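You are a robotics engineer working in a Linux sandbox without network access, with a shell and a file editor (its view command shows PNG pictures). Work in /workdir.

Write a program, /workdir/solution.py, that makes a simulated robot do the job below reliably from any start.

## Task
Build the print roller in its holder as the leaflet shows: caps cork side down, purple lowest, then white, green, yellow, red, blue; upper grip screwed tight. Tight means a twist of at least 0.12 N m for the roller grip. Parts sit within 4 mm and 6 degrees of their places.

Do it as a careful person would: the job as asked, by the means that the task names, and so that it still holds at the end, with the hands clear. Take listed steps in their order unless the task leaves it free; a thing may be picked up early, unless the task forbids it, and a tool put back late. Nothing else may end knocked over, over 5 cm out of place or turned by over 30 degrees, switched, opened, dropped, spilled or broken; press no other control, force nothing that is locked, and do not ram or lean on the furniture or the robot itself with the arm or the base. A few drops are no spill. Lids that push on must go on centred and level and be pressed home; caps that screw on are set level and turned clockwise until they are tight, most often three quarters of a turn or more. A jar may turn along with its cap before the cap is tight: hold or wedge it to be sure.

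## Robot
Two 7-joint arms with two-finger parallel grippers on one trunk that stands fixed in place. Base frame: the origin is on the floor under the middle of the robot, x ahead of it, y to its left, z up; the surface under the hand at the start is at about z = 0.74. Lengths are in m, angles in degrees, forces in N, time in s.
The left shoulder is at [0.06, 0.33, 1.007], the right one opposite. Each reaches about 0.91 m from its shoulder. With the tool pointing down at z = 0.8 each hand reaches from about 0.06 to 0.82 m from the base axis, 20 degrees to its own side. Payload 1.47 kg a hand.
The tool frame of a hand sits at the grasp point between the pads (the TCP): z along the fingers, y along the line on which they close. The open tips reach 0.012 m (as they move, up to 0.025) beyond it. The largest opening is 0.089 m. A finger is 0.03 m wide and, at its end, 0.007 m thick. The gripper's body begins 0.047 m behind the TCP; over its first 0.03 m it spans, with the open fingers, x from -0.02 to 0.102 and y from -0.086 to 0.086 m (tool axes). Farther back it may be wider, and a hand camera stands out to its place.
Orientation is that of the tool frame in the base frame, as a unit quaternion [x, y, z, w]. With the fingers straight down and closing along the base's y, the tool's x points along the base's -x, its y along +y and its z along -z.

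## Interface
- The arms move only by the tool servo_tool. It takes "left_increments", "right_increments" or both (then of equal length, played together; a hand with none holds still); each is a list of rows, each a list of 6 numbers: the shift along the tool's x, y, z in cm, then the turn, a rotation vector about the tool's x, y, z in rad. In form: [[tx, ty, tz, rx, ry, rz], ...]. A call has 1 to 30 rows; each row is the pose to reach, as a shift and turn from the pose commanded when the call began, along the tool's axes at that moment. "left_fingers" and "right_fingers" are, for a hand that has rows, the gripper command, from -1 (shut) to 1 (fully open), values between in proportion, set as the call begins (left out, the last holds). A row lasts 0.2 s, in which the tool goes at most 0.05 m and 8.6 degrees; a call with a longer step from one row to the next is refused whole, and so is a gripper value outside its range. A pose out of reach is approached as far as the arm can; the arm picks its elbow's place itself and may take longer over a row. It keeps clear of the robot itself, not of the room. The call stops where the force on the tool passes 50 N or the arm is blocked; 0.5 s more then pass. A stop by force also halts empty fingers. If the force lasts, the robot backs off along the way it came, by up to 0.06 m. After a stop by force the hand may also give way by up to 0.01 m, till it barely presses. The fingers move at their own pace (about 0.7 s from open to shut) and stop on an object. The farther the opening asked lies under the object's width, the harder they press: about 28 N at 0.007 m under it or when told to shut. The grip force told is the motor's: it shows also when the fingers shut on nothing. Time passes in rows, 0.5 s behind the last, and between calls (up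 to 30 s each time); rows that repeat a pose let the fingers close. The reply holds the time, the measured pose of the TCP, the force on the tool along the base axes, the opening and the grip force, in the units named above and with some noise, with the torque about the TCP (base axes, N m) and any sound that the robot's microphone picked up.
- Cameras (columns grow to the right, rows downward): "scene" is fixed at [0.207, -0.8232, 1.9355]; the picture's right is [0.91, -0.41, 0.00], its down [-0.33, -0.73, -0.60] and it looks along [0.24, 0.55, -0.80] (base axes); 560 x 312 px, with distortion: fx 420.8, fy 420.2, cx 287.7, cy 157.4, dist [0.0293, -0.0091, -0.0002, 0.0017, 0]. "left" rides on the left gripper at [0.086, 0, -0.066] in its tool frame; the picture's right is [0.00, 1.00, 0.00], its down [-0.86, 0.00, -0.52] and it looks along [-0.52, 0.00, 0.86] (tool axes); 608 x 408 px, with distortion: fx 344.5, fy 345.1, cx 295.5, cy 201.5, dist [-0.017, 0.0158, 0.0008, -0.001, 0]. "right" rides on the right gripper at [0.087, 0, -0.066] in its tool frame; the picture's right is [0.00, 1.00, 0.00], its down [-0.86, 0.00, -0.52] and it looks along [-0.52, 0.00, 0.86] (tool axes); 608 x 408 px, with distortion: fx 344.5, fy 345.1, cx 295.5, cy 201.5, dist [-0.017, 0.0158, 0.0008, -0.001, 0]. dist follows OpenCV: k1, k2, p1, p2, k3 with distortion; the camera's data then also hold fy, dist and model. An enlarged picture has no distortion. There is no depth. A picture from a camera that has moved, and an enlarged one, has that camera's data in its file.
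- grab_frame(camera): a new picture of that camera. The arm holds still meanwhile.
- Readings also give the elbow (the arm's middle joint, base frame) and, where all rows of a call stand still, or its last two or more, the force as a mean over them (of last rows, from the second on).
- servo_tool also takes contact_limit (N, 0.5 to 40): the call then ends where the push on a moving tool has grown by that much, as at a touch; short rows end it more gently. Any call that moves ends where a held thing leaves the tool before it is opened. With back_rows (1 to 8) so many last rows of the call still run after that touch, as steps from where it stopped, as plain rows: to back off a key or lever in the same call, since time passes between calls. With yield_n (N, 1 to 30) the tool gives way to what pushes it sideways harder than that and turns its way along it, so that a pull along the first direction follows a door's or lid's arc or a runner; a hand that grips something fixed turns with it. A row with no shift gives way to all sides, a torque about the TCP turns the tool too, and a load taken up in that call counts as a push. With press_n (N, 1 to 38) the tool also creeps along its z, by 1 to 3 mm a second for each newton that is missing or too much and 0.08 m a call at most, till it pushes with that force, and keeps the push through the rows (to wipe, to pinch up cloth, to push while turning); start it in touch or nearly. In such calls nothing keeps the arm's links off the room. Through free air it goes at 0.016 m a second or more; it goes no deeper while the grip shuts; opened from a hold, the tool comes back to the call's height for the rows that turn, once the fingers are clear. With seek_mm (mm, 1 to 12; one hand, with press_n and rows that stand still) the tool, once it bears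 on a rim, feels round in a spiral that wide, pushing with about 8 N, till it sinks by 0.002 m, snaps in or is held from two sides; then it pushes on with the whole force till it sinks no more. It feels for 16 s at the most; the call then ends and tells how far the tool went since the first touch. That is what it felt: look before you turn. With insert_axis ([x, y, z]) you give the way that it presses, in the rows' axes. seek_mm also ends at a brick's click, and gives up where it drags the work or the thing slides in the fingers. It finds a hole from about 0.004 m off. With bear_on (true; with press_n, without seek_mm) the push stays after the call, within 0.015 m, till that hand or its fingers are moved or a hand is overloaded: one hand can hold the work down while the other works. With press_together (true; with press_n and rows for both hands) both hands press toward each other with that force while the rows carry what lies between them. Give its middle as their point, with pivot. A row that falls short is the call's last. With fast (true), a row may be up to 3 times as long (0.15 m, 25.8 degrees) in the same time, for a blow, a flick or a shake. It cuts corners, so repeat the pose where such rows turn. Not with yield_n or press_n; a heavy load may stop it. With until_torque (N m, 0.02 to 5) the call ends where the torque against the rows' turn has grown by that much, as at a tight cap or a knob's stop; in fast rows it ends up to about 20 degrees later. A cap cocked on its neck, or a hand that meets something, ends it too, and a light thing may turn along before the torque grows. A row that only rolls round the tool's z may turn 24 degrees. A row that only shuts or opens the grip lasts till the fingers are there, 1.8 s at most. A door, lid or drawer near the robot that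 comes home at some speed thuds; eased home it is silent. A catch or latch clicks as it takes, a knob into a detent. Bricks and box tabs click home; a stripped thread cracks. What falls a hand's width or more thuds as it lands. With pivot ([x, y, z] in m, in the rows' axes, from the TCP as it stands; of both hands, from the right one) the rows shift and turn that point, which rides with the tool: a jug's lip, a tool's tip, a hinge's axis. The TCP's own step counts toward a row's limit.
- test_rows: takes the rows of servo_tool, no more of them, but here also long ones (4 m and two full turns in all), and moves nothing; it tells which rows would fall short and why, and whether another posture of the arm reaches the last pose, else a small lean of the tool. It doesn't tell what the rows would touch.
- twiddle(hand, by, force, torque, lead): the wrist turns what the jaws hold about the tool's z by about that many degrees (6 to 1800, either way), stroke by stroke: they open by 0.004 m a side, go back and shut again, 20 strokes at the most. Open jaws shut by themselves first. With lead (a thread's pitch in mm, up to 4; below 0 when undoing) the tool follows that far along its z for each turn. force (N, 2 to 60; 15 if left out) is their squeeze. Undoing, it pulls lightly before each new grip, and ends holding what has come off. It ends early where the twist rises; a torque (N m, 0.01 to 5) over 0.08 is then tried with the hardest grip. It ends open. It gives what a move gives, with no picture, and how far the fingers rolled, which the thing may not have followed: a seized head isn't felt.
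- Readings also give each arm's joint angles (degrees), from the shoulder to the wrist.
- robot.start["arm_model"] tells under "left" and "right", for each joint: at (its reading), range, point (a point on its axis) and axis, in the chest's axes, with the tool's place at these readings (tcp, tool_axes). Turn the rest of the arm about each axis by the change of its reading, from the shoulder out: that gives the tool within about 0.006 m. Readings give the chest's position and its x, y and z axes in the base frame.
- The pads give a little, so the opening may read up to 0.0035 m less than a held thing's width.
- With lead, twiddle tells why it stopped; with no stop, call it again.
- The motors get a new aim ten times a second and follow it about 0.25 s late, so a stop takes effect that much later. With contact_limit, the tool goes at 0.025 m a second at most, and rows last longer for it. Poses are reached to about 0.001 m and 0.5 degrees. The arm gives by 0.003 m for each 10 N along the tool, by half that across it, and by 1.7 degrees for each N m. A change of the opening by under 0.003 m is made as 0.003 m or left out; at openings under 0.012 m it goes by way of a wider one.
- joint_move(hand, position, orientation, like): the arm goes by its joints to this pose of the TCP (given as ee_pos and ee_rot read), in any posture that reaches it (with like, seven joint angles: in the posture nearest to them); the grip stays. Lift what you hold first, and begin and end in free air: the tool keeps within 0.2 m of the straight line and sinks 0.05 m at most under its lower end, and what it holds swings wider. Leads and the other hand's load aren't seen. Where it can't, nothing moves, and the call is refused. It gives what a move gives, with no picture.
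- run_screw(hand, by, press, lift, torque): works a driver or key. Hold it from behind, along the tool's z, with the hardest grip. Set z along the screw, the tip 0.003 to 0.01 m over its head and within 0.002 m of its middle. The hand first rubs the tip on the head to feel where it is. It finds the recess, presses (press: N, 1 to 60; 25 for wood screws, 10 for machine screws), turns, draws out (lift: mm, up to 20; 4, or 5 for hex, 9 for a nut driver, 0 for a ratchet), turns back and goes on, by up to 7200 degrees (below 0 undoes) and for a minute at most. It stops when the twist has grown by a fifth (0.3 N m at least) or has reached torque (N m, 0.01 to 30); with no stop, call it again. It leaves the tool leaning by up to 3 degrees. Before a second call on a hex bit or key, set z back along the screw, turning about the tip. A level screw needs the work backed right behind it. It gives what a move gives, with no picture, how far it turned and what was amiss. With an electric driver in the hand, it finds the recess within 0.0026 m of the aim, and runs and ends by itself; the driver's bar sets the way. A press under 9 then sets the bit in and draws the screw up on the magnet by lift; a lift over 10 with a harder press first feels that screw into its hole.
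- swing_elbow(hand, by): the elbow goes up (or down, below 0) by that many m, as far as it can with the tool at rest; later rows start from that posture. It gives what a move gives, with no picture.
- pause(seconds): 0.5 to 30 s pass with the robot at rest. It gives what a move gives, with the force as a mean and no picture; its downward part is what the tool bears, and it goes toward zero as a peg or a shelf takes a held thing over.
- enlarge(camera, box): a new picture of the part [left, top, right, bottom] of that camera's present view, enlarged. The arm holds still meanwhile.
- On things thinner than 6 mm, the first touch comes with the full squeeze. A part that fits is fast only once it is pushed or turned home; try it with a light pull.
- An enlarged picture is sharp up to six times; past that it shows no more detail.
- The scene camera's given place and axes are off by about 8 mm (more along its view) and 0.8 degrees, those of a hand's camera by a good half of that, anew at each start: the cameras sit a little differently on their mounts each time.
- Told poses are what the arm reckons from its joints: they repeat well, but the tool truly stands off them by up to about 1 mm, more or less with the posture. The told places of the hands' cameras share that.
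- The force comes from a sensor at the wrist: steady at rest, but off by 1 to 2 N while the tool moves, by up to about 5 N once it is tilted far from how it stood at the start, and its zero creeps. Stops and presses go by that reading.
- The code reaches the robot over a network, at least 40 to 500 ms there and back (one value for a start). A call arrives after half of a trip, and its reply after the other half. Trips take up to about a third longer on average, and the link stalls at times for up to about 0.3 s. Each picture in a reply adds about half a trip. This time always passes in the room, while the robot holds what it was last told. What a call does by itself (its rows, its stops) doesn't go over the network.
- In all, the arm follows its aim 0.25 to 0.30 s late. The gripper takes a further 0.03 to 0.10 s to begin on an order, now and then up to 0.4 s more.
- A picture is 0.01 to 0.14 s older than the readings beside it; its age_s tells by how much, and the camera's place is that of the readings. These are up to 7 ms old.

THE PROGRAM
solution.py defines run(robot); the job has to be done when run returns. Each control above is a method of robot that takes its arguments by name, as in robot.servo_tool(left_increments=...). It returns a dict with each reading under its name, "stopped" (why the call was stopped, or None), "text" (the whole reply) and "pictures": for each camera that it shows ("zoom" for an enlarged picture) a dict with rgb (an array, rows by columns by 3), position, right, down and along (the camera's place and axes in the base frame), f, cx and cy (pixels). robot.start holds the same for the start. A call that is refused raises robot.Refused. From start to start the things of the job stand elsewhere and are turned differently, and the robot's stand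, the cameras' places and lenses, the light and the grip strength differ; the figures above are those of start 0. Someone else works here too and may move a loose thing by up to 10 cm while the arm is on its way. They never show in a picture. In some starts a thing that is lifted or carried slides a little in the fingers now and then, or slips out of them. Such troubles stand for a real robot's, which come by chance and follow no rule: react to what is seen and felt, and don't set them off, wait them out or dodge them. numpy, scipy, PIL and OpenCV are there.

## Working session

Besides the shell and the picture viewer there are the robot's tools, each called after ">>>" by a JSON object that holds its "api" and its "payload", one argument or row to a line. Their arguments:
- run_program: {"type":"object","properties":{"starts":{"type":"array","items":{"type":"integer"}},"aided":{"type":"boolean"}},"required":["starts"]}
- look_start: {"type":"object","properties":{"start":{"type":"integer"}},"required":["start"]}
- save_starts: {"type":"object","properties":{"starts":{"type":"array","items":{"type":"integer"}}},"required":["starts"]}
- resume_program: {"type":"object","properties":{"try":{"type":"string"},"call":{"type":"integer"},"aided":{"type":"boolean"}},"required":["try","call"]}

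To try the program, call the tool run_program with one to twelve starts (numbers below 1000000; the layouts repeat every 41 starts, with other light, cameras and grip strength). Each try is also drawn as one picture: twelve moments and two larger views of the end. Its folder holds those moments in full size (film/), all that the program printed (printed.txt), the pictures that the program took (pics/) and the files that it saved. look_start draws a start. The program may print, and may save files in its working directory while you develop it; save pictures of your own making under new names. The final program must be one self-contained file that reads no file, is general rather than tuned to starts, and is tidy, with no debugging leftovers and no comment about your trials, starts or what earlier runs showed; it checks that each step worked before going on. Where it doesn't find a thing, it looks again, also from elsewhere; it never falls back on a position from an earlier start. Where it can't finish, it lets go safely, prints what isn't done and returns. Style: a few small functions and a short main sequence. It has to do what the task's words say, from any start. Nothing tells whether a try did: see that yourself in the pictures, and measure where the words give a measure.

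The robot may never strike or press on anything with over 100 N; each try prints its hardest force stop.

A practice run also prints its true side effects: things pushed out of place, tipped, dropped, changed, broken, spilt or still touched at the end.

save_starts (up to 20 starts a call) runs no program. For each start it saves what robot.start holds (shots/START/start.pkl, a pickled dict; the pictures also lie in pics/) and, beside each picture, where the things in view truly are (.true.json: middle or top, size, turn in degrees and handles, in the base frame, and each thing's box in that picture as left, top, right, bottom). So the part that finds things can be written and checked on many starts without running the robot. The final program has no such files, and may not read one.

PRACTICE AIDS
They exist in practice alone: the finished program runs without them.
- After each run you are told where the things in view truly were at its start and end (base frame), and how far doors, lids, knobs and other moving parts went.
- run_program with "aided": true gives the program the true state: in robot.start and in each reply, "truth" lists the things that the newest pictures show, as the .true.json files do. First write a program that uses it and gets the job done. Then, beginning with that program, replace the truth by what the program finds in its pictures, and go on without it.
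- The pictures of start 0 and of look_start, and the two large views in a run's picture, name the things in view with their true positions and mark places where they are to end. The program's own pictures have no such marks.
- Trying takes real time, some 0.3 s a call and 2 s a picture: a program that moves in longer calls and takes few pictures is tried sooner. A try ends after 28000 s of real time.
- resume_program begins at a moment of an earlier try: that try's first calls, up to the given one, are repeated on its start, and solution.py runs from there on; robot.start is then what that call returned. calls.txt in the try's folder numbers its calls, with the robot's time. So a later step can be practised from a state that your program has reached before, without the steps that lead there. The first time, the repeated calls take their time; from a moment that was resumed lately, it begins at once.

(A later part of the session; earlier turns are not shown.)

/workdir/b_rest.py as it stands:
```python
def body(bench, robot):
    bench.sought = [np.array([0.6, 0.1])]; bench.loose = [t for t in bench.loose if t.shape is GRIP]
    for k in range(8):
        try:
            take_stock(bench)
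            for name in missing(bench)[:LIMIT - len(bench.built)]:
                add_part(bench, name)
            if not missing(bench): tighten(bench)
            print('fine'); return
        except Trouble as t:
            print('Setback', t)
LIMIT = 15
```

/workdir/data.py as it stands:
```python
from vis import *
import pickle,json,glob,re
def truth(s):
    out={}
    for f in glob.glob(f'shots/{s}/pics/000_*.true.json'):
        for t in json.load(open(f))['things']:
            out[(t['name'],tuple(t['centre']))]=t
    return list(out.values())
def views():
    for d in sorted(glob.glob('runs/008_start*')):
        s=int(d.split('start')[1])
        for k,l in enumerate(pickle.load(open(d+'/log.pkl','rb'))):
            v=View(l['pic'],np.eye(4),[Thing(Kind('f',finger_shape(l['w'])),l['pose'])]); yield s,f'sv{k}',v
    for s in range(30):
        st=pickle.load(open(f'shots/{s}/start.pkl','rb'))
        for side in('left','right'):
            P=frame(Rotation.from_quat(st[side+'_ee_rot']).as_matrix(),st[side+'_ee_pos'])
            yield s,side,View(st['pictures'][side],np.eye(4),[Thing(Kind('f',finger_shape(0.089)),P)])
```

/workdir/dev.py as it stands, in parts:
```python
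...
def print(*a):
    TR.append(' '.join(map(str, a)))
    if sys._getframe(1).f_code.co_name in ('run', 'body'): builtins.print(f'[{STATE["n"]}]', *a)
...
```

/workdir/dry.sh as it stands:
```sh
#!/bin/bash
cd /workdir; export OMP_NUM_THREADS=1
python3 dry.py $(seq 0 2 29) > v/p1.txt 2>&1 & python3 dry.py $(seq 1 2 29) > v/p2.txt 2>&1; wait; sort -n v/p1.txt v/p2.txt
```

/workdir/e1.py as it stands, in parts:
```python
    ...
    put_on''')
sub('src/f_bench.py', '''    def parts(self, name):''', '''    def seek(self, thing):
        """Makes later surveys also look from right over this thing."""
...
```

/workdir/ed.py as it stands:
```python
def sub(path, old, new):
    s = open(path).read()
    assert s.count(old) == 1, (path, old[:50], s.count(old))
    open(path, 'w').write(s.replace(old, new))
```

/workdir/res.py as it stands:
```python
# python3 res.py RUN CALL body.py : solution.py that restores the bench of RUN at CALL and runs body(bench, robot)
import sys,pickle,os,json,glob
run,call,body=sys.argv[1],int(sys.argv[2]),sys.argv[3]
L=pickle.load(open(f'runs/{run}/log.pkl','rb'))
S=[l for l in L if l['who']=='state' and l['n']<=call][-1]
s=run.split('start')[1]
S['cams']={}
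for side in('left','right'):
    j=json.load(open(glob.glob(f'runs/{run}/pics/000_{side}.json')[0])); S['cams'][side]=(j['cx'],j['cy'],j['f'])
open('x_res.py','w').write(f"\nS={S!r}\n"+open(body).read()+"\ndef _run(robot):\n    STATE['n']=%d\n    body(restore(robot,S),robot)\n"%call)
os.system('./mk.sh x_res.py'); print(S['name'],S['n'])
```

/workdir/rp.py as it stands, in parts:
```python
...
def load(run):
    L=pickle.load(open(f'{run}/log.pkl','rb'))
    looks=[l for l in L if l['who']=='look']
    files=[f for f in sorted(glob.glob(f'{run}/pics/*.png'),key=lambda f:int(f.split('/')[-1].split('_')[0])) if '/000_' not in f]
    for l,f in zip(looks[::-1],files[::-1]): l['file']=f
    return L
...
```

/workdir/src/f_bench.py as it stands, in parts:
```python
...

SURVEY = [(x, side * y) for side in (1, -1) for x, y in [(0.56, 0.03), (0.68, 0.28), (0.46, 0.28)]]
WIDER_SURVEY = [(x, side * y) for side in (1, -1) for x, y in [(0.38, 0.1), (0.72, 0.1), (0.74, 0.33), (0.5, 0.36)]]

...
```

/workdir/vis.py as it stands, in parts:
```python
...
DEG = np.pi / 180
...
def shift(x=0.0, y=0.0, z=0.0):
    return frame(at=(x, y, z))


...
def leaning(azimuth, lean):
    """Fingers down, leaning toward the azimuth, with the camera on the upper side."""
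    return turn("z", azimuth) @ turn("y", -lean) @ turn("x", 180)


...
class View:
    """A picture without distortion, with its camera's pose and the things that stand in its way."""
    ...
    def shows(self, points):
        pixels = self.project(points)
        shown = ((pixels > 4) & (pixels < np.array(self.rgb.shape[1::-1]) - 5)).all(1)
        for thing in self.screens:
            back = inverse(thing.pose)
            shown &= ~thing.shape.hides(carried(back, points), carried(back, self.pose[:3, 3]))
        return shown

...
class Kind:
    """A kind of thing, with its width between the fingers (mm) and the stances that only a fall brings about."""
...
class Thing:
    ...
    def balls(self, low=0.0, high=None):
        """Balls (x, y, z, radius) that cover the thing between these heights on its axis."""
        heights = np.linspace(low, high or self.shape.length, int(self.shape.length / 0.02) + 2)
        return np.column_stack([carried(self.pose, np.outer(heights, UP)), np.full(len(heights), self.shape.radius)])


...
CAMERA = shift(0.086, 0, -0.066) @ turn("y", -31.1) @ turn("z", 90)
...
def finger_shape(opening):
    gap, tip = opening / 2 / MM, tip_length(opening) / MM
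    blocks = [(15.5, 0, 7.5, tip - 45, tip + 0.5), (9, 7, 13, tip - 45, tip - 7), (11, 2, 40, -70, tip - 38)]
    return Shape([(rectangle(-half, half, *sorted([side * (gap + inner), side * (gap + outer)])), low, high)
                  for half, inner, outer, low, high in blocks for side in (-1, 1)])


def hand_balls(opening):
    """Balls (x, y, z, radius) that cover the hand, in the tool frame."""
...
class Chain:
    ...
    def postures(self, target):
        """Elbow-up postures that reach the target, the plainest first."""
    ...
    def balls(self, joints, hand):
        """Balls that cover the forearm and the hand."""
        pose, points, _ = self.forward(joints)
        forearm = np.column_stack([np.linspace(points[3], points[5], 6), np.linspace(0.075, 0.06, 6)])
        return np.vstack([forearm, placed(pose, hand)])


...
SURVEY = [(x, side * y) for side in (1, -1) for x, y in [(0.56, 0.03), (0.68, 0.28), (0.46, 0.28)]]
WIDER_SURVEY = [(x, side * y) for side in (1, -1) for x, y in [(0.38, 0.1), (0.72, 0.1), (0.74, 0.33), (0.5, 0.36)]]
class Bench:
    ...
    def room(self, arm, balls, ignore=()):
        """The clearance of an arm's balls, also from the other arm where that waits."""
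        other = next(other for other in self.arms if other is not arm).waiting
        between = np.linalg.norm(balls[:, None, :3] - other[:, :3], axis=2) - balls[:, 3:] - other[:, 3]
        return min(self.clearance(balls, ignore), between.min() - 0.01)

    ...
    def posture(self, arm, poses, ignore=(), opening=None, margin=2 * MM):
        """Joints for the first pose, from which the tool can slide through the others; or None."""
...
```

View /workdir/v/g330.png

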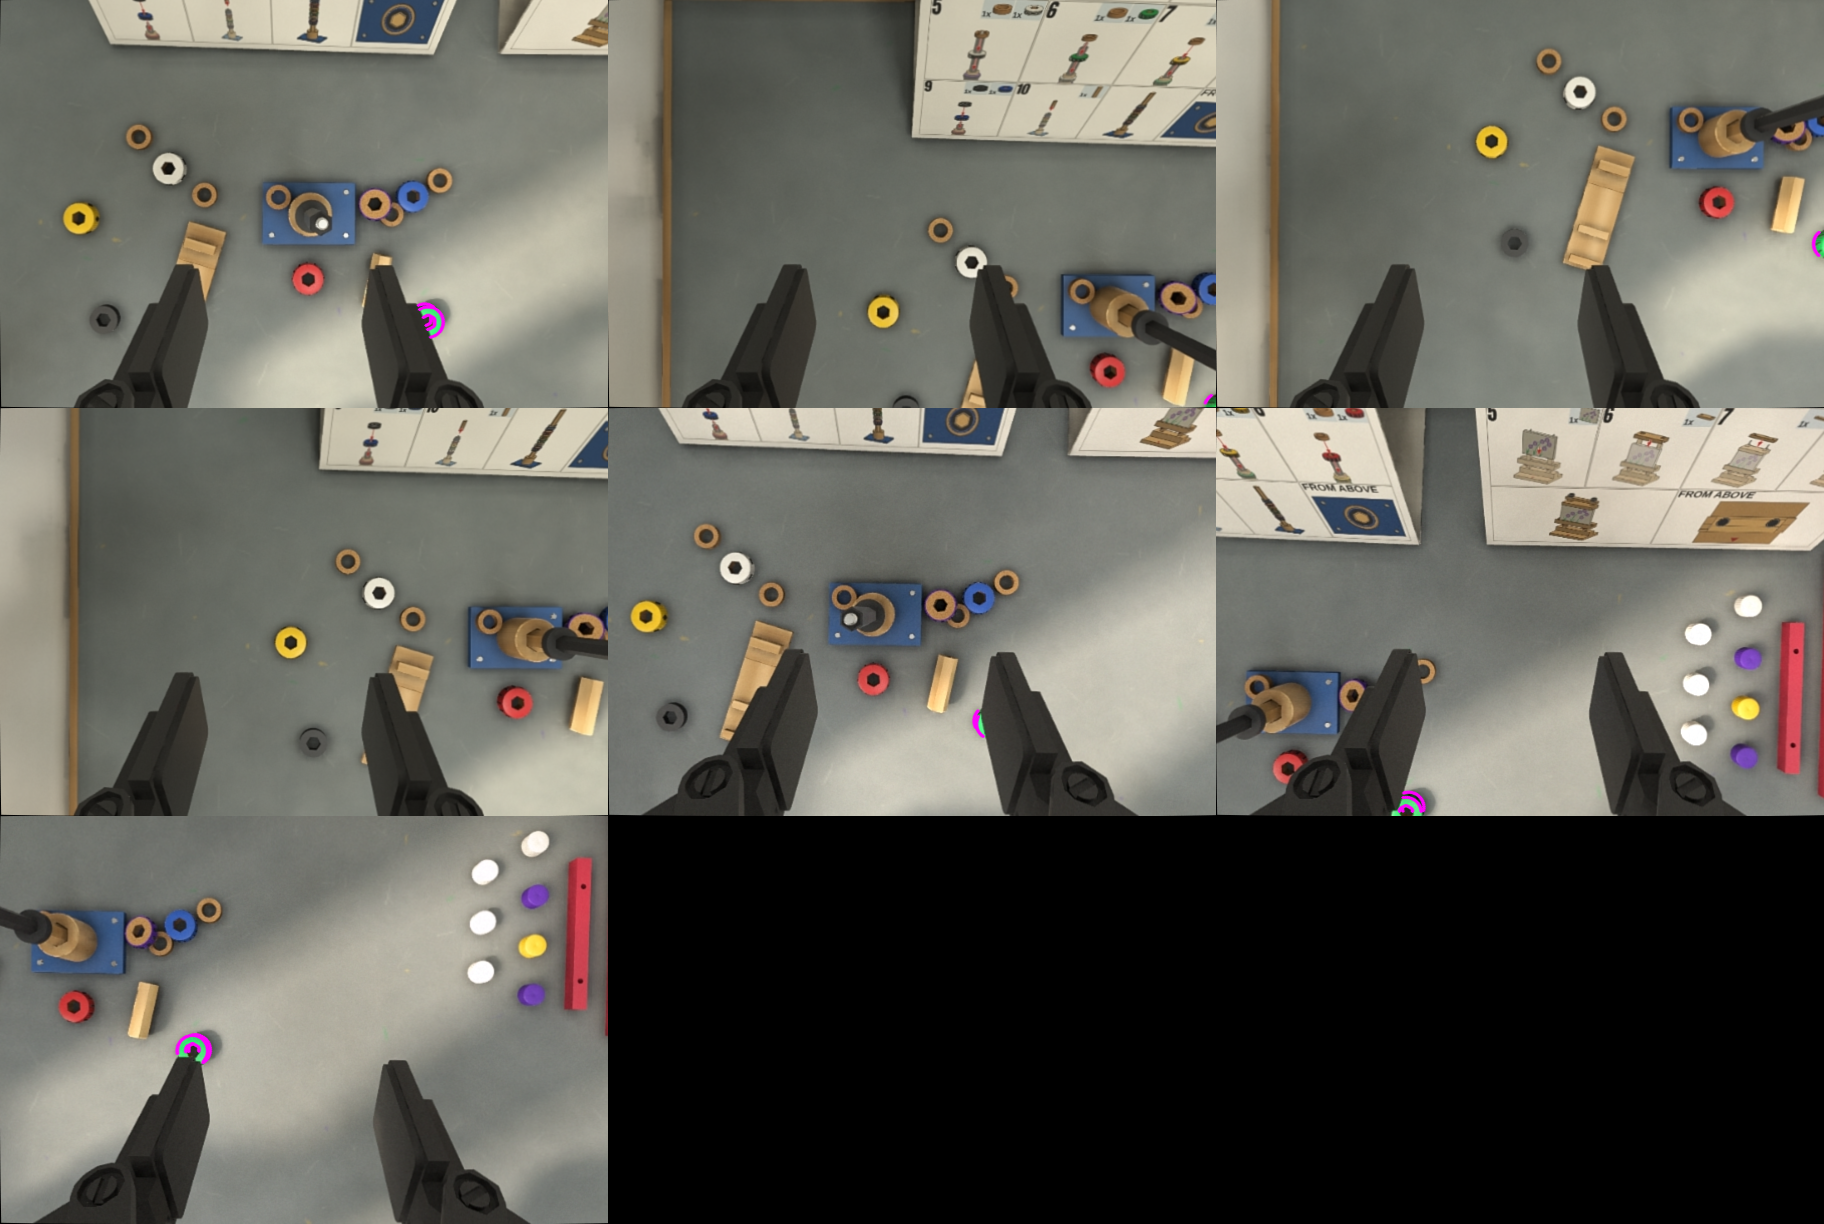

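```bash
cd /workdir && cat > t24.py <<'EOF'
from vis import *
import pickle,sys
start=pickle.load(open('shots/0/start.pkl','rb'))
def vis_map(opening):
    tool=shift(0,0,1.09)@leaning(0,31); cam=tool@CAMERA
    p=dict(start['pictures']['left']); p.update(position=cam[:3,3],right=cam[:3,0],down=cam[:3,1],along=cam[:3,2])
    v=View(p,np.eye(4),[Thing(Kind('f',finger_shape(opening)),tool)])
    g=np.mgrid[-1:1:0.01,-1:1:0.01].transpose(1,2,0); pts=np.dstack([g,np.full(g.shape[:2],0.75)])
    m=v.shows(pts.reshape(-1,3)).reshape(200,200).astype(np.uint8)
    return cv2.erode(m,cv2.getStructuringElement(cv2.MORPH_ELLIPSE,(7,7)))
def count(m,places):
    c=np.zeros((56,106),int)
    for x,y in places:
        i=int(round((0.36-x)*100))+100; j=int(round((-0.52-y)*100))+100
        c+=m[i:i+56,j:j+106]
    return c
if __name__=='__main__':
  for op in (0.06,0.0,0.089):
    m=vis_map(op); c=count(m,SURVEY); print(op,'blind',(c==0).mean(),'both',(count(m,SURVEY+WIDER_SURVEY)==0).mean())
    if op!=0.089:
        for r in c[::-2]: print(''.join(' .:'[min(2,k)] if k else '#' for k in r[::-1]))
EOF
python3 t24.py
```

```text
0.06 blind 0.07210242587601078 both 0.009265498652291105
...............................................:::::::::::::::............................................
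...............................................:::::::::::::::............................................
...............................................:::::::::::::::............................................
...............................................:::::::::::::::............................................
...............................................:::::::::::::::............................................
................:::::::::::::::::::::::::::::::::::::::::::::::::::::::::::::::::::::::::::::.............
................:::::::::::::::::::::::::::::::::::::::::::::::::::::::::::::::::::::::::::::.............
................:::::::::::::::::::::::::::::::::::::::::::::::::::::::::::::::::::::::::::::.............
................:::::::::::::::::::::::::::::::::::::::::::::::::::::::::::::::::::::::::::::.............
................:::::::::::::::::::::::::::::::::::::::::::::::::::::::::::::::::::::::::::::.............
::::::::::::::::::::::::::::::::::::::::::::::::::::::::::::::::::::::::::::::::::::::::::::::::::::::::::
::::::::::::::::::::::::::::::::::::::::::::::::::::::::::::::::::::::::::::::::::::::::::::::::::::::::::
::::::::........:::::::::::::::::::::::::::::::::::::::::::::::::::::::::::::::::::::::::::::......:::::::
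:::::::.........:::::::::::::::::::::::::::::::::::::::::::::::::::::::::::::::::::::::::::::.......::::::
::::::..........:::::::::::::::::::::::::::::::::::::::::::::::::::::::::::::::::::::::::::::........:::::
::::............:::::::::::::::::::::::::::::::::::::::::::::::::::::::::::::::::::::::::::::..........:::
:::.............:::::::::::::::::::::::::::::::::::::::::::::::::::::::::::::::::::::::::::::...........::
::..............:::::::::::::::::::::::::::::::::::::::::::::::::::::::::::::::::::::::::::::............:
:...............:::::::::::::::::::::::..:::::::::::::::::::::::::..:::::::::::::::::::::::::.............
................::::::::::::::::::::::....:::::::::::::::::::::::....::::::::::::::::::::::::.............
................:::::::::::::::::::::.....:::::::::::::::::::::::.....:::::::::::::::::::::::.............
................:::::::::::::::::::........:::::::::::::::::::::........:::::::::::::::::::::.............
................::::::::::::::::::.........:::::::::::::::::::::.........::::::::::::::::::::.............
........########:::::::::::::::::..########:::::::::::::::::::::########..:::::::::::::::::..######.......
.......#########.:::::::::::::::..#########.:::::::::::::::::::.#########..:::::::::::::::...#######......
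......###########.................########...:::::::::::::::::...########.................###########.....
....##############...............#########.....:::::::::::::::...#########...............##############...
...###############...............##############.:::::::::::...############...............###############..
0.0 blind 0.014824797843665768 both 0.0
...............................................:::::::::::::::............................................
...............................................:::::::::::::::............................................
...............................................:::::::::::::::............................................
...............................................:::::::::::::::............................................
...............................................:::::::::::::::............................................
................:::::::::::::::::::::::::::::::::::::::::::::::::::::::::::::::::::::::::::::.............
................:::::::::::::::::::::::::::::::::::::::::::::::::::::::::::::::::::::::::::::.............
................:::::::::::::::::::::::::::::::::::::::::::::::::::::::::::::::::::::::::::::.............
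................:::::::::::::::::::::::::::::::::::::::::::::::::::::::::::::::::::::::::::::.............
................:::::::::::::::::::::::::::::::::::::::::::::::::::::::::::::::::::::::::::::.............
::::::::::::::::::::::::::::::::::::::::::::::::::::::::::::::::::::::::::::::::::::::::::::::::::::::::::
::::::::::::::::::::::::::::::::::::::::::::::::::::::::::::::::::::::::::::::::::::::::::::::::::::::::::
::::::::::::::::::::::::::::::::::::::::::::::::::::::::::::::::::::::::::::::::::::::::::::::::::::::::::
::::::::::::::::::::::::::::::::::::::::::::::::::::::::::::::::::::::::::::::::::::::::::::::::::::::::::
::::::::::::::::::::::::::::::::::::::::::::::::::::::::::::::::::::::::::::::::::::::::::::::::::::::::::
::::::::::::::::::::::::::::::::::::::::::::::::::::::::::::::::::::::::::::::::::::::::::::::::::::::::::
::::::::::::::::::::::::::::::::::::::::::::::::::::::::::::::::::::::::::::::::::::::::::::::::::::::::::
::::::::::::::::::::::::::::::::::::::::::::::::::::::::::::::::::::::::::::::::::::::::::::::::::::::::::
::::............:::::::::::::::::::::::::::::::::::::::::::::::::::::::::::::::::::::::::::::..........:::
:...............:::::::::::::::::::::::::::::::::::::::::::::::::::::::::::::::::::::::::::::.............
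................:::::::::::::::::::::::::::::::::::::::::::::::::::::::::::::::::::::::::::::.............
................:::::::::::::::::::::::::::::::::::::::::::::::::::::::::::::::::::::::::::::.............
................:::::::::::::::::::::::::::::::::::::::::::::::::::::::::::::::::::::::::::::.............
................::::..:::::::::::::::::::::::::::::::::::::::::::::::::::::::::::::::::::::::.............
................:::...:::::::...:::............:::::::::::::::..........:::...:::::::::.:::::.............
................:.....::::......##.............:::::::::::::::...........##......::::::...:::.............
................:.....:::......###.............:::::::::::::::...........###......:::::...:::.............
.................#################.............:::::::::::::::...........#################................
0.089 blind 0.03217654986522911 both 0.007580862533692723
```

```bash
cd /workdir && cat > t25.py <<'EOF'
from t24 import *
m=vis_map(0.06)
def sym(l): return [(x,s*y) for s in (1,-1) for x,y in l]
for l in ([(0.56,0.03),(0.68,0.28),(0.46,0.28)],[(0.56,0.03),(0.68,0.28),(0.40,0.28)],[(0.56,0.03),(0.68,0.28),(0.38,0.24)],[(0.56,0.03),(0.68,0.28),(0.46,0.33),(0.38,0.12)],[(0.56,0.03),(0.68,0.28),(0.46,0.28),(0.38,0.1)],[(0.56,0.03),(0.68,0.28),(0.46,0.28),(0.36,0.18)]):
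    c=count(m,sym(l)); print(l,'blind %.3f single %.3f'%((c==0).mean(),(c==1).mean()))
c=count(m,sym([(0.56,0.03),(0.68,0.28),(0.40,0.28)]))
for r in c[::-2]: print(''.join(' .:'[min(2,k)] if k else '#' for k in r[::-1]))
EOF
python3 t25.py; python3 - <<'EOF'
import sys; sys.path.insert(0,'/workdir')
from data import truth
import numpy as np
P=np.array([t['centre'] for n in range(30) for t in truth(n) if 'bottle' not in t['name']])
print(np.sort(P[:,0])[:15], np.sort(P[:,0])[-8:], np.sort(P[:,1])[:6], np.sort(P[:,1])[-6:])
EOF
```

```text
[(0.56, 0.03), (0.68, 0.28), (0.46, 0.28)] blind 0.072 single 0.356
[(0.56, 0.03), (0.68, 0.28), (0.4, 0.28)] blind 0.031 single 0.414
[(0.56, 0.03), (0.68, 0.28), (0.38, 0.24)] blind 0.019 single 0.428
[(0.56, 0.03), (0.68, 0.28), (0.46, 0.33), (0.38, 0.12)] blind 0.019 single 0.253
[(0.56, 0.03), (0.68, 0.28), (0.46, 0.28), (0.38, 0.1)] blind 0.009 single 0.283
[(0.56, 0.03), (0.68, 0.28), (0.46, 0.28), (0.36, 0.18)] blind 0.000 single 0.254
...............................................:::::::::::::::............................................
...............................................:::::::::::::::............................................
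...............................................:::::::::::::::............................................
...............................................:::::::::::::::............................................
...............................................:::::::::::::::............................................
................:::::::::::::::::::::::::::::::::::::::::::::::::::::::::::::::::::::::::::::.............
................:::::::::::::::::::::::::::::::::::::::::::::::::::::::::::::::::::::::::::::.............
................:::::::::::::::::::::::::::::::::::::::::::::::::::::::::::::::::::::::::::::.............
................:::::::::::::::::::::::::::::::::::::::::::::::::::::::::::::::::::::::::::::.............
................:::::::::::::::::::::::::::::::::::::::::::::::::::::::::::::::::::::::::::::.............
................:::::::::::::::::::::::::::::::::::::::::::::::::::::::::::::::::::::::::::::.............
................:::::::::::::::::::::::::::::::::::::::::::::::::::::::::::::::::::::::::::::.............
........########:::::::::::::::::::::::::::::::::::::::::::::::::::::::::::::::::::::::::::..######.......
:::::::.........:::::::::::::::::::::::::::::::::::::::::::::::::::::::::::::::::::::::::::::.......::::::
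::::::..........:::::::::::::::::::::::::::::::::::::::::::::::::::::::::::::::::::::::::::::........:::::
::::............:::::::::::::::::::::::::::::::::::::::::::::::::::::::::::::::::::::::::::::..........:::
:::.............:::::::::::::::::::::::::::::::::::::::::::::::::::::::::::::::::::::::::::::...........::
::..............:::::::::::::::::::::::::::::::::::::::::::::::::::::::::::::::::::::::::::::............:
:...............:::::::::::::::::::::::..:::::::::::::::::::::::::..:::::::::::::::::::::::::.............
................::::::::::::::::::::::....:::::::::::::::::::::::....::::::::::::::::::::::::.............
................:::::::::::::::::::::.....:::::::::::::::::::::::.....:::::::::::::::::::::::.............
................:::::::::::::::::::........:::::::::::::::::::::........:::::::::::::::::::::.............
................::::::::::::::::::.........:::::::::::::::::::::.........::::::::::::::::::::.............
................:::::::::::::::::..........:::::::::::::::::::::..........:::::::::::::::::::.............
................::::::::::::::::...........:::::::::::::::::::::...........::::::::::::::::::.............
..........................................:::::::::::::::::::::::.........................................
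........########...................#######.:::::::::::::::::::::.#######...................########.......
.......##########.................##########...:::::::::::::::.##########.................##########......
[0.341 0.364 0.373 0.376 0.386 0.387 0.389 0.405 0.405 0.411 0.414 0.42
 0.42  0.423 0.423] [0.856 0.857 0.858 0.868 0.87  0.878 0.881 0.897] [-0.521 -0.509 -0.464 -0.456 -0.44  -0.438] [0.497 0.499 0.5   0.517 0.521 0.594]
```

```bash
cd /workdir && python3 - <<'EOF'
from ed import sub
sub('src/f_bench.py','[(0.56, 0.03), (0.68, 0.28), (0.46, 0.28)]]','[(0.56, 0.03), (0.68, 0.28), (0.46, 0.28), (0.36, 0.18)]]')
sub('src/f_bench.py','[(0.38, 0.1), (0.72, 0.1), (0.74, 0.33), (0.5, 0.36)]]','[(0.4, 0.06), (0.72, 0.1), (0.74, 0.33), (0.5, 0.36)]]')
EOF
./mk.sh && ./dry.sh | cut -c1-120; python3 res.py 032_start26 247 b_rest.py; sed -i 's/^LIMIT = 15/LIMIT = 15/' solution.py
```

```text
0 328 9 ['views 7/8'] [] {0.02: 4, 0.04: 88} OK
1 336 9 ['views 7/8'] [] {0.02: 4, 0.04: 90} OK
2 348 12 ['views 7/8'] [] {0.02: 3, 0.04: 92} OK
3 329 9 ['views 7/8'] [] {0.02: 3, 0.04: 90} OK
4 340 11 ['views 7/8'] [] {0.02: 5, 0.04: 89} OK
5 328 8 ['short:let_go', 'views 7/8'] [] {0.02: 3, 0.04: 93} OK
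6 333 12 ['views 7/8'] [] {0.02: 4, 0.04: 91, 0: 1} OK
7 329 10 ['views 7/8'] [] {0.02: 3, 0.04: 90} OK
8 327 9 ['views 7/8'] [] {0.02: 3, 0.04: 92} OK
9 327 9 ['views 7/8'] [] {0.02: 3, 0.04: 90} OK
10 347 13 ['views 7/8'] [] {0.02: 3, 0.04: 94} OK
11 348 15 ['views 7/8'] [] {0.02: 5, 0.04: 91, 0: 1} OK
12 335 10 ['views 7/8'] [] {0.02: 3, 0.04: 93} OK
13 329 10 ['views 7/8'] [] {0.02: 3, 0.04: 90} OK
14 325 9 ['views 7/8'] [] {0.02: 9, 0.04: 81, 0: 2} OK
15 346 11 ['views 7/8'] [] {0.02: 4, 0.04: 92, 0: 1} OK
16 346 12 ['views 7/8'] [] {0.02: 4, 0.04: 93} OK
17 333 10 ['views 7/8'] [] {0.02: 6, 0.04: 90} OK
18 331 9 ['views 7/8'] [] {0.02: 3, 0.04: 93} OK
19 322 10 ['views 7/8'] [] {0.02: 4, 0.04: 88, 0: 1} OK
20 352 11 ['views 7/8'] [] {0.02: 6, 0.04: 93} OK
21 330 12 ['views 7/8'] [] {0.02: 3, 0.04: 92, 0: 1} OK
22 350 11 ['views 7/8'] [] {0.02: 5, 0.04: 92} OK
23 322 10 ['views 7/8'] [] {0.02: 3, 0.04: 90, 0: 1} OK
24 327 9 ['views 7/8'] [] {0.02: 3, 0.04: 91} OK
25 323 10 ['views 7/8'] [] {0.02: 3, 0.04: 90} OK
26 332 12 ['views 7/8'] [] {0.02: 4, 0.04: 91, 0: 1} OK
27 330 13 ['views 7/8'] [] {0.02: 3, 0.04: 92, 0: 1} OK
28 328 10 ['views 7/8'] [] {0.02: 5, 0.04: 89} OK
29 321 8 ['short:let_go', 'views 7/8'] [] {0.02: 3, 0.04: 91} OK
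purple cap 234
```

```bash
cd /workdir && cat > t26.py <<'EOF'
from vis import *
import pickle,types
for s in (0,5,14):
  r=types.SimpleNamespace(start=pickle.load(open(f'shots/{s}/start.pkl','rb')))
  b=Bench(r)
  for p in [(0.36,0.18),(0.37,0.18),(0.38,0.18),(0.36,0.2),(0.37,0.16),(0.38,0.15),(0.4,0.06),(0.38,0.1),(0.36,0.14)]:
    out=[]
    for arm,sg in zip(b.arms,(1,-1)):
        T=shift(p[0],sg*p[1],1.09)@leaning(0,31)
        js=list(arm.chain.postures(T)); j=b.posture(arm,[T])
        out.append((len(js),j is not None, js and np.round(js[0]/DEG), js and round(b.room(arm,arm.chain.balls(js[0],hand_balls(0.06))),3)))
    print(s,p,out)
EOF
python3 t26.py
```

```text
0 (0.36, 0.18) [(3, False, array([ 20., -52.,  12., 147.,  -6.,  56.,  32.]), np.float64(-0.0)), (3, True, array([ 20., -52.,  12., 147.,  -6.,  57.,  32.]), np.float64(0.205))]
0 (0.37, 0.18) [(3, False, array([ 19., -50.,  12., 146.,  -7.,  55.,  31.]), np.float64(0.004)), (3, True, array([ 19., -50.,  12., 146.,  -7.,  55.,  31.]), np.float64(0.205))]
0 (0.38, 0.18) [(3, False, array([ 18., -48.,  12., 146.,  -7.,  54.,  31.]), np.float64(0.008)), (3, True, array([ 18., -48.,  12., 146.,  -7.,  54.,  31.]), np.float64(0.205))]
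0 (0.36, 0.2) [(3, False, array([ 17., -54.,  11., 149.,  -5.,  57.,  28.]), np.float64(0.003)), (3, True, array([ 17., -54.,  11., 149.,  -5.,  57.,  28.]), np.float64(0.205))]
0 (0.37, 0.16) [(3, False, array([ 21., -47.,  13., 145.,  -8.,  55.,  35.]), np.float64(0.002)), (3, True, array([ 21., -47.,  13., 145.,  -8.,  55.,  35.]), np.float64(0.205))]
0 (0.38, 0.15) [(3, False, array([ 21., -44.,  13., 143.,  -9.,  54.,  37.]), np.float64(0.006)), (3, True, array([ 21., -44.,  13., 143.,  -9.,  54.,  37.]), np.float64(0.205))]
0 (0.4, 0.06) [(3, False, array([ 29., -27.,  16., 131., -18.,  54.,  52.]), np.float64(0.026)), (3, True, array([ 29., -27.,  16., 131., -18.,  54.,  52.]), np.float64(0.205))]
0 (0.38, 0.1) [(3, False, array([ 26., -36.,  16., 138., -13.,  54.,  46.]), np.float64(0.01)), (3, True, array([ 26., -36.,  16., 138., -13.,  54.,  46.]), np.float64(0.205))]
0 (0.36, 0.14) [(3, False, array([ 24., -46.,  15., 144.,  -9.,  56.,  40.]), np.float64(-0.002)), (3, True, array([ 24., -46.,  15., 144.,  -9.,  56.,  40.]), np.float64(0.205))]
5 (0.36, 0.18) [(3, False, array([ 20., -51.,  12., 147.,  -6.,  56.,  32.]), np.float64(-0.001)), (3, True, array([ 20., -52.,  12., 147.,  -6.,  56.,  32.]), np.float64(0.205))]
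5 (0.37, 0.18) [(3, False, array([ 19., -50.,  12., 146.,  -7.,  55.,  31.]), np.float64(0.004)), (3, True, array([ 19., -50.,  12., 146.,  -7.,  55.,  31.]), np.float64(0.205))]
5 (0.38, 0.18) [(3, False, array([ 18., -48.,  12., 146.,  -7.,  54.,  31.]), np.float64(0.008)), (3, True, array([ 18., -48.,  12., 146.,  -7.,  54.,  31.]), np.float64(0.205))]
5 (0.36, 0.2) [(3, False, array([ 17., -54.,  11., 149.,  -5.,  57.,  28.]), np.float64(0.003)), (3, True, array([ 17., -54.,  11., 149.,  -5.,  57.,  28.]), np.float64(0.205))]
5 (0.37, 0.16) [(3, False, array([ 21., -47.,  13., 145.,  -8.,  55.,  35.]), np.float64(0.002)), (3, True, array([ 21., -47.,  13., 145.,  -8.,  55.,  35.]), np.float64(0.205))]
5 (0.38, 0.15) [(3, False, array([ 21., -44.,  13., 143.,  -9.,  54.,  37.]), np.float64(0.006)), (3, True, array([ 21., -44.,  13., 143.,  -9.,  54.,  37.]), np.float64(0.205))]
5 (0.4, 0.06) [(3, False, array([ 29., -27.,  16., 131., -18.,  54.,  52.]), np.float64(0.026)), (3, True, array([ 29., -27.,  16., 131., -18.,  54.,  52.]), np.float64(0.205))]
5 (0.38, 0.1) [(3, False, array([ 26., -36.,  16., 138., -13.,  54.,  46.]), np.float64(0.01)), (3, True, array([ 26., -36.,  16., 138., -13.,  54.,  46.]), np.float64(0.205))]
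5 (0.36, 0.14) [(3, False, array([ 24., -46.,  15., 144.,  -9.,  56.,  40.]), np.float64(-0.003)), (3, True, array([ 24., -46.,  15., 144.,  -9.,  56.,  40.]), np.float64(0.205))]
14 (0.36, 0.18) [(3, False, array([ 20., -52.,  12., 147.,  -6.,  56.,  32.]), np.float64(-0.001)), (3, True, array([ 20., -52.,  12., 147.,  -6.,  56.,  32.]), np.float64(0.205))]
14 (0.37, 0.18) [(3, False, array([ 19., -50.,  12., 146.,  -7.,  55.,  31.]), np.float64(0.004)), (3, True, array([ 19., -50.,  12., 146.,  -7.,  55.,  31.]), np.float64(0.205))]
14 (0.38, 0.18) [(3, False, array([ 18., -48.,  12., 146.,  -7.,  54.,  31.]), np.float64(0.008)), (3, True, array([ 18., -48.,  12., 146.,  -7.,  54.,  31.]), np.float64(0.205))]
14 (0.36, 0.2) [(3, False, array([ 17., -54.,  11., 149.,  -5.,  57.,  28.]), np.float64(0.003)), (3, True, array([ 17., -54.,  11., 149.,  -5.,  57.,  28.]), np.float64(0.205))]
14 (0.37, 0.16) [(3, False, array([ 21., -47.,  13., 145.,  -8.,  55.,  35.]), np.float64(0.002)), (3, True, array([ 21., -47.,  13., 145.,  -8.,  55.,  35.]), np.float64(0.205))]
14 (0.38, 0.15) [(3, False, array([ 21., -44.,  13., 143.,  -9.,  54.,  37.]), np.float64(0.006)), (3, True, array([ 21., -44.,  13., 143.,  -9.,  54.,  37.]), np.float64(0.205))]
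14 (0.4, 0.06) [(3, False, array([ 29., -27.,  16., 131., -18.,  54.,  52.]), np.float64(0.026)), (3, True, array([ 29., -27.,  16., 131., -18.,  54.,  52.]), np.float64(0.205))]
14 (0.38, 0.1) [(3, False, array([ 26., -36.,  16., 138., -13.,  54.,  46.]), np.float64(0.01)), (3, True, array([ 26., -36.,  16., 138., -13.,  54.,  46.]), np.float64(0.205))]
14 (0.36, 0.14) [(3, False, array([ 24., -46.,  15., 144.,  -9.,  56.,  40.]), np.float64(-0.003)), (3, True, array([ 24., -46.,  15., 144.,  -9.,  56.,  40.]), np.float64(0.205))]
```

```bash
cd /workdir && cat > t26.py <<'EOF'
from t24 import *
import types
m=vis_map(0.06)
def sym(l): return [(x,s*y) for s in (1,-1) for x,y in l]
r=types.SimpleNamespace(start=pickle.load(open(f'shots/0/start.pkl','rb')))
b=Bench(r); arm=b.arms[0]; arm.opening=0.06; out=[]
for x in np.arange(0.36,0.5,0.02):
  for y in np.arange(0.02,0.4,0.02):
    j=b.posture(arm,[shift(x,y,1.09)@leaning(0,31)])
    if j is not None:
        c=count(m,sym([(0.56,0.03),(0.68,0.28),(0.46,0.28),(x,y)]))[2:]
        out.append((round((c==0).mean(),3),round((c==1).mean(),2),round(x,2),round(y,2),round((arm.chain.balls(j,hand_balls(0.06))@[0,1,0,1.5]).max(),3)))
for o in sorted(out)[:12]: print(*o)
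EOF
python3 t26.py
```

```text
0.0 0.25 0.38 0.2 0.448
0.0 0.26 0.36 0.22 0.452
0.0 0.26 0.36 0.24 0.453
0.0 0.26 0.36 0.26 0.453
0.0 0.26 0.36 0.28 0.451
0.0 0.26 0.36 0.3 0.458
0.0 0.26 0.36 0.32 0.447
0.0 0.26 0.36 0.34 0.437
0.0 0.26 0.36 0.36 0.445
0.001 0.24 0.42 0.18 0.443
0.001 0.25 0.38 0.22 0.451
0.001 0.26 0.38 0.24 0.452
```

```bash
cd /workdir && python3 - <<'EOF'
from ed import sub
sub('src/f_bench.py','(0.36, 0.18)]]','(0.42, 0.18)]]')
sub('src/f_bench.py','(0.4, 0.06)','(0.38, 0.1)')
EOF
./mk.sh && python3 dry.py 0 7 14 | cut -c1-120; python3 res.py 032_start26 247 b_rest.py
```

```text
0 329 9 [] [] {0.02: 4, 0.04: 89} OK
7 330 10 [] [] {0.02: 3, 0.04: 91} OK
14 326 10 ['views 7/8'] [] {0.02: 9, 0.04: 82, 0: 2} OK
purple cap 234
```

>>> {"api": "resume_program", "payload": {
  "try": "032_start26",
  "call": 247
}}

```text
start 26: the program ran to its end; ended at 2874 s after 821 calls; force stops 0; side effects: none; picture: runs/041_start26/film.png
truly, at the start (base frame, m): roller axle middle [0.627, 0.235, 0.763], turned -162.0 degrees; roller core middle [0.642, -0.386, 0.804], turned 28.0 degrees; violet print cap middle [0.706, -0.215, 0.746], turned -175.0 degrees; cork ring middle [0.551, -0.066, 0.744], turned 163.0 degrees; white print cap middle [0.389, 0.269, 0.746], turned 72.0 degrees; cork ring middle [0.749, 0.404, 0.744], turned -45.0 degrees; green print cap middle [0.55, -0.14, 0.746], turned 158.0 degrees; cork ring middle [0.622, -0.153, 0.744], turned -157.0 degrees; yellow print cap middle [0.68, 0.047, 0.746], turned 45.0 degrees; cork ring middle [0.749, 0.02, 0.744], turned 133.0 degrees; red print cap middle [0.832, 0.43, 0.746], turned 87.0 degrees; cork ring middle [0.492, 0.101, 0.744], turned 118.0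 degrees; blue print cap middle [0.595, -0.309, 0.746], turned 38.0 degrees; end disc middle [0.738, 0.147, 0.744], turned 127.0 degrees; roller grip middle [0.658, -0.046, 0.751], turned 20.0 degrees; axle rest middle [0.608, 0.229, 0.749], turned -72.0 degrees
truly, at the end (base frame, m): roller axle middle [0.589, 0.055, 0.853], turned -30.0 degrees; roller core middle [0.589, 0.054, 0.882], turned 91.0 degrees; violet print cap middle [0.646, 0.01, 0.75], turned -27.0 degrees; cork ring middle [0.585, -0.001, 0.757], turned 100.0 degrees; white print cap middle [0.49, 0.267, 0.746], turned 117.0 degrees; cork ring middle [0.745, 0.375, 0.744], turned -47.0 degrees; green print cap middle [0.551, -0.107, 0.746], turned 152.0 degrees; cork ring middle [0.586, -0.021, 0.744], turned -109.0 degrees; yellow print cap middle [0.666, 0.067, 0.746], turned 64.0 degrees; cork ring middle [0.608, 0.01, 0.752], turned 147.0 degrees; red print cap middle [0.829, 0.415, 0.746], turned 89.0 degrees; cork ring middle [0.567, 0.099, 0.752], turned 123.0 degrees; blue print cap middle [0.631, -0.237, 0.746], turned 51.0 degrees; end disc middle [0.727, 0.153, 0.744], turned 127.0 degrees; roller grip middle [0.66, -0.052, 0.751], turned 28.0 degrees; roller leaflet middle [0.891, 0.059, 0.873], turned -89.0 degrees
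[356] Setback the hands have no way to the purple cap
[462] Setback the hands have no way to the purple cap
[584] Setback the hands have no way to the purple cap
[714] Setback the hands have no way to the purple cap
[844] Setback the hands have no way to the purple cap
[895] Setback the hands have no way to the purple cap
[1015] Setback the hands have no way to the purple cap
[1068] Setback the hands have no way to the purple cap
```

```bash
cd /workdir && grep -v "^   fit" runs/041_start26/trace.txt | cut -c1-190 | head -44; n=$(grep -m1 "Bench.examine.*purple" runs/041_start26/trace.txt | sed -E 's/.*-([0-9]+)\].*/\1/'); cp runs/041_start26/fit_$n.jpg v/a.jpg
```

```text
rise_of [251-253] t=535 cpu=0.2 ('purple cap', None)
Bench.examine [272-274] t=586 cpu=2.3 ('purple cap', np.True_, array([645.3,  12.6, 750.9]), 167, np.float64(0.33))
Bench.examine [274-278] t=598 cpu=2.7 ('cork ring', np.True_, array([565.5, 101.5, 753.3]), 0, np.float64(0.68))
Bench.examine [278-282] t=611 cpu=2.9 ('cork ring', np.True_, array([606.6,  11.7, 753.3]), 0, np.float64(0.5))
Bench.examine [282-286] t=625 cpu=2.6 ('cork ring', np.False_, array([644.7,  10.1, 744. ]), 0, np.float64(0.26))
Bench.examine [286-288] t=629 cpu=2.4 ('cork ring', np.False_, array([ 827.5, -327.1,  744. ]), 0, np.float64(0.21))
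Bench.examine [288-292] t=640 cpu=2.6 ('cork ring', np.False_, array([ 895.2, -254.5,  744. ]), 0, np.float64(0.21))
Bench.examine [292-295] t=650 cpu=2.2 ('cork ring', np.False_, array([644.7,  10.1, 744. ]), 0, np.float64(0.26))
Bench.examine [295-297] t=654 cpu=2.2 ('cork ring', np.False_, array([ 827.5, -327.1,  744. ]), 0, np.float64(0.21))
Bench.examine [297-301] t=662 cpu=2.5 ('cork ring', np.False_, array([ 895.2, -254.5,  744. ]), 0, np.float64(0.21))
Bench.examine [301-304] t=672 cpu=2.2 ('cork ring', np.False_, array([644.7,  10.1, 744. ]), 0, np.float64(0.26))
Bench.examine [304-306] t=676 cpu=2.2 ('cork ring', np.False_, array([ 827.5, -327.1,  744. ]), 0, np.float64(0.21))
Bench.examine [306-310] t=684 cpu=2.5 ('cork ring', np.False_, array([ 895.2, -254.5,  744. ]), 0, np.float64(0.21))
Bench.examine [328-330] t=749 cpu=1.9 ('purple cap', np.True_, array([645.3,  12.9, 750.9]), 167, np.float64(0.31))
Bench.examine [330-334] t=764 cpu=2.3 ('cork ring', np.True_, array([565.4, 101.2, 753.3]), 0, np.float64(0.62))
Bench.examine [334-338] t=781 cpu=2.3 ('cork ring', np.True_, array([606.8,  11.5, 753.4]), 0, np.float64(0.46))
Bench.examine [338-342] t=797 cpu=2.6 ('cork ring', np.False_, array([644.7,  10.1, 744. ]), 0, np.float64(0.24))
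Bench.examine [342-342] t=797 cpu=0.5 ('cork ring', False, array([ 980.6, -693.3,  744. ]), 0, np.float64(0.19))
Bench.examine [342-344] t=802 cpu=2.3 ('cork ring', np.False_, array([ 827.5, -327.1,  744. ]), 0, np.float64(0.17))
Bench.examine [344-346] t=813 cpu=2.0 ('cork ring', np.False_, array([644.7,  10.1, 744. ]), 0, np.float64(0.24))
Bench.examine [346-346] t=813 cpu=0.4 ('cork ring', False, array([ 980.6, -693.3,  744. ]), 0, np.float64(0.19))
Bench.examine [346-348] t=818 cpu=2.0 ('cork ring', np.False_, array([ 827.5, -327.1,  744. ]), 0, np.float64(0.17))
Bench.examine [348-350] t=827 cpu=2.1 ('cork ring', np.False_, array([644.7,  10.1, 744. ]), 0, np.float64(0.24))
Bench.examine [350-350] t=827 cpu=0.4 ('cork ring', False, array([ 980.6, -693.3,  744. ]), 0, np.float64(0.19))
Bench.examine [350-352] t=832 cpu=2.0 ('cork ring', np.False_, array([ 827.5, -327.1,  744. ]), 0, np.float64(0.17))
Bench.survey [253-352] t=832 cpu=167.1 axle r(0.608,0.228|0.89) upper (0.659,-0.050|0.90) white (0.490,0.266|0.89) green (0.550,-0.109|0.90) yellow(0.666,0.066|0.93) red ca(0.829,0.414|0.83)
== purple cap at call 352
Bench.examine [352-356] t=843 cpu=2.0 ('purple cap', np.True_, array([645.1,  12.8, 751. ]), 167, np.float64(0.31))
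plan_pick [356-356] t=843 cpu=0.1 ('purple cap', None)
plan_pick [356-356] t=843 cpu=0.1 ('purple cap', None)
plan_pick [356-356] t=843 cpu=0.1 ('purple cap', None)
Setback the hands have no way to the purple cap
rise_of [360-364] t=860 cpu=0.4 ('purple cap', None)
Bench.examine [384-386] t=917 cpu=2.1 ('purple cap', np.True_, array([645.2,  12.8, 751.2]), 167, np.float64(0.34))
Bench.examine [386-390] t=928 cpu=2.4 ('cork ring', np.True_, array([565.6, 101.4, 753.4]), 0, np.float64(0.61))
Bench.examine [390-394] t=940 cpu=2.2 ('cork ring', np.True_, array([606.7,  11.6, 753.2]), 0, np.float64(0.49))
Bench.examine [394-398] t=953 cpu=2.4 ('cork ring', np.False_, array([ 826., -322.,  744.]), 0, np.float64(0.26))
Bench.examine [398-400] t=957 cpu=2.0 ('cork ring', np.False_, array([644.3,   9.9, 744. ]), 0, np.float64(0.25))
Bench.examine [400-403] t=967 cpu=2.9 ('cork ring', np.False_, array([543.2, 216. , 744. ]), 0, np.float64(0.16))
Bench.examine [403-407] t=979 cpu=2.7 ('cork ring', np.False_, array([ 826., -322.,  744.]), 0, np.float64(0.26))
Bench.examine [407-409] t=984 cpu=2.2 ('cork ring', np.False_, array([644.3,   9.9, 744. ]), 0, np.float64(0.25))
Bench.examine [409-412] t=993 cpu=2.9 ('cork ring', np.False_, array([543.2, 216. , 744. ]), 0, np.float64(0.16))
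Bench.examine [412-416] t=1004 cpu=2.3 ('cork ring', np.False_, array([ 826., -322.,  744.]), 0, np.float64(0.26))
Bench.examine [416-418] t=1008 cpu=2.0 ('cork ring', np.False_, array([644.3,   9.9, 744. ]), 0, np.float64(0.25))
```

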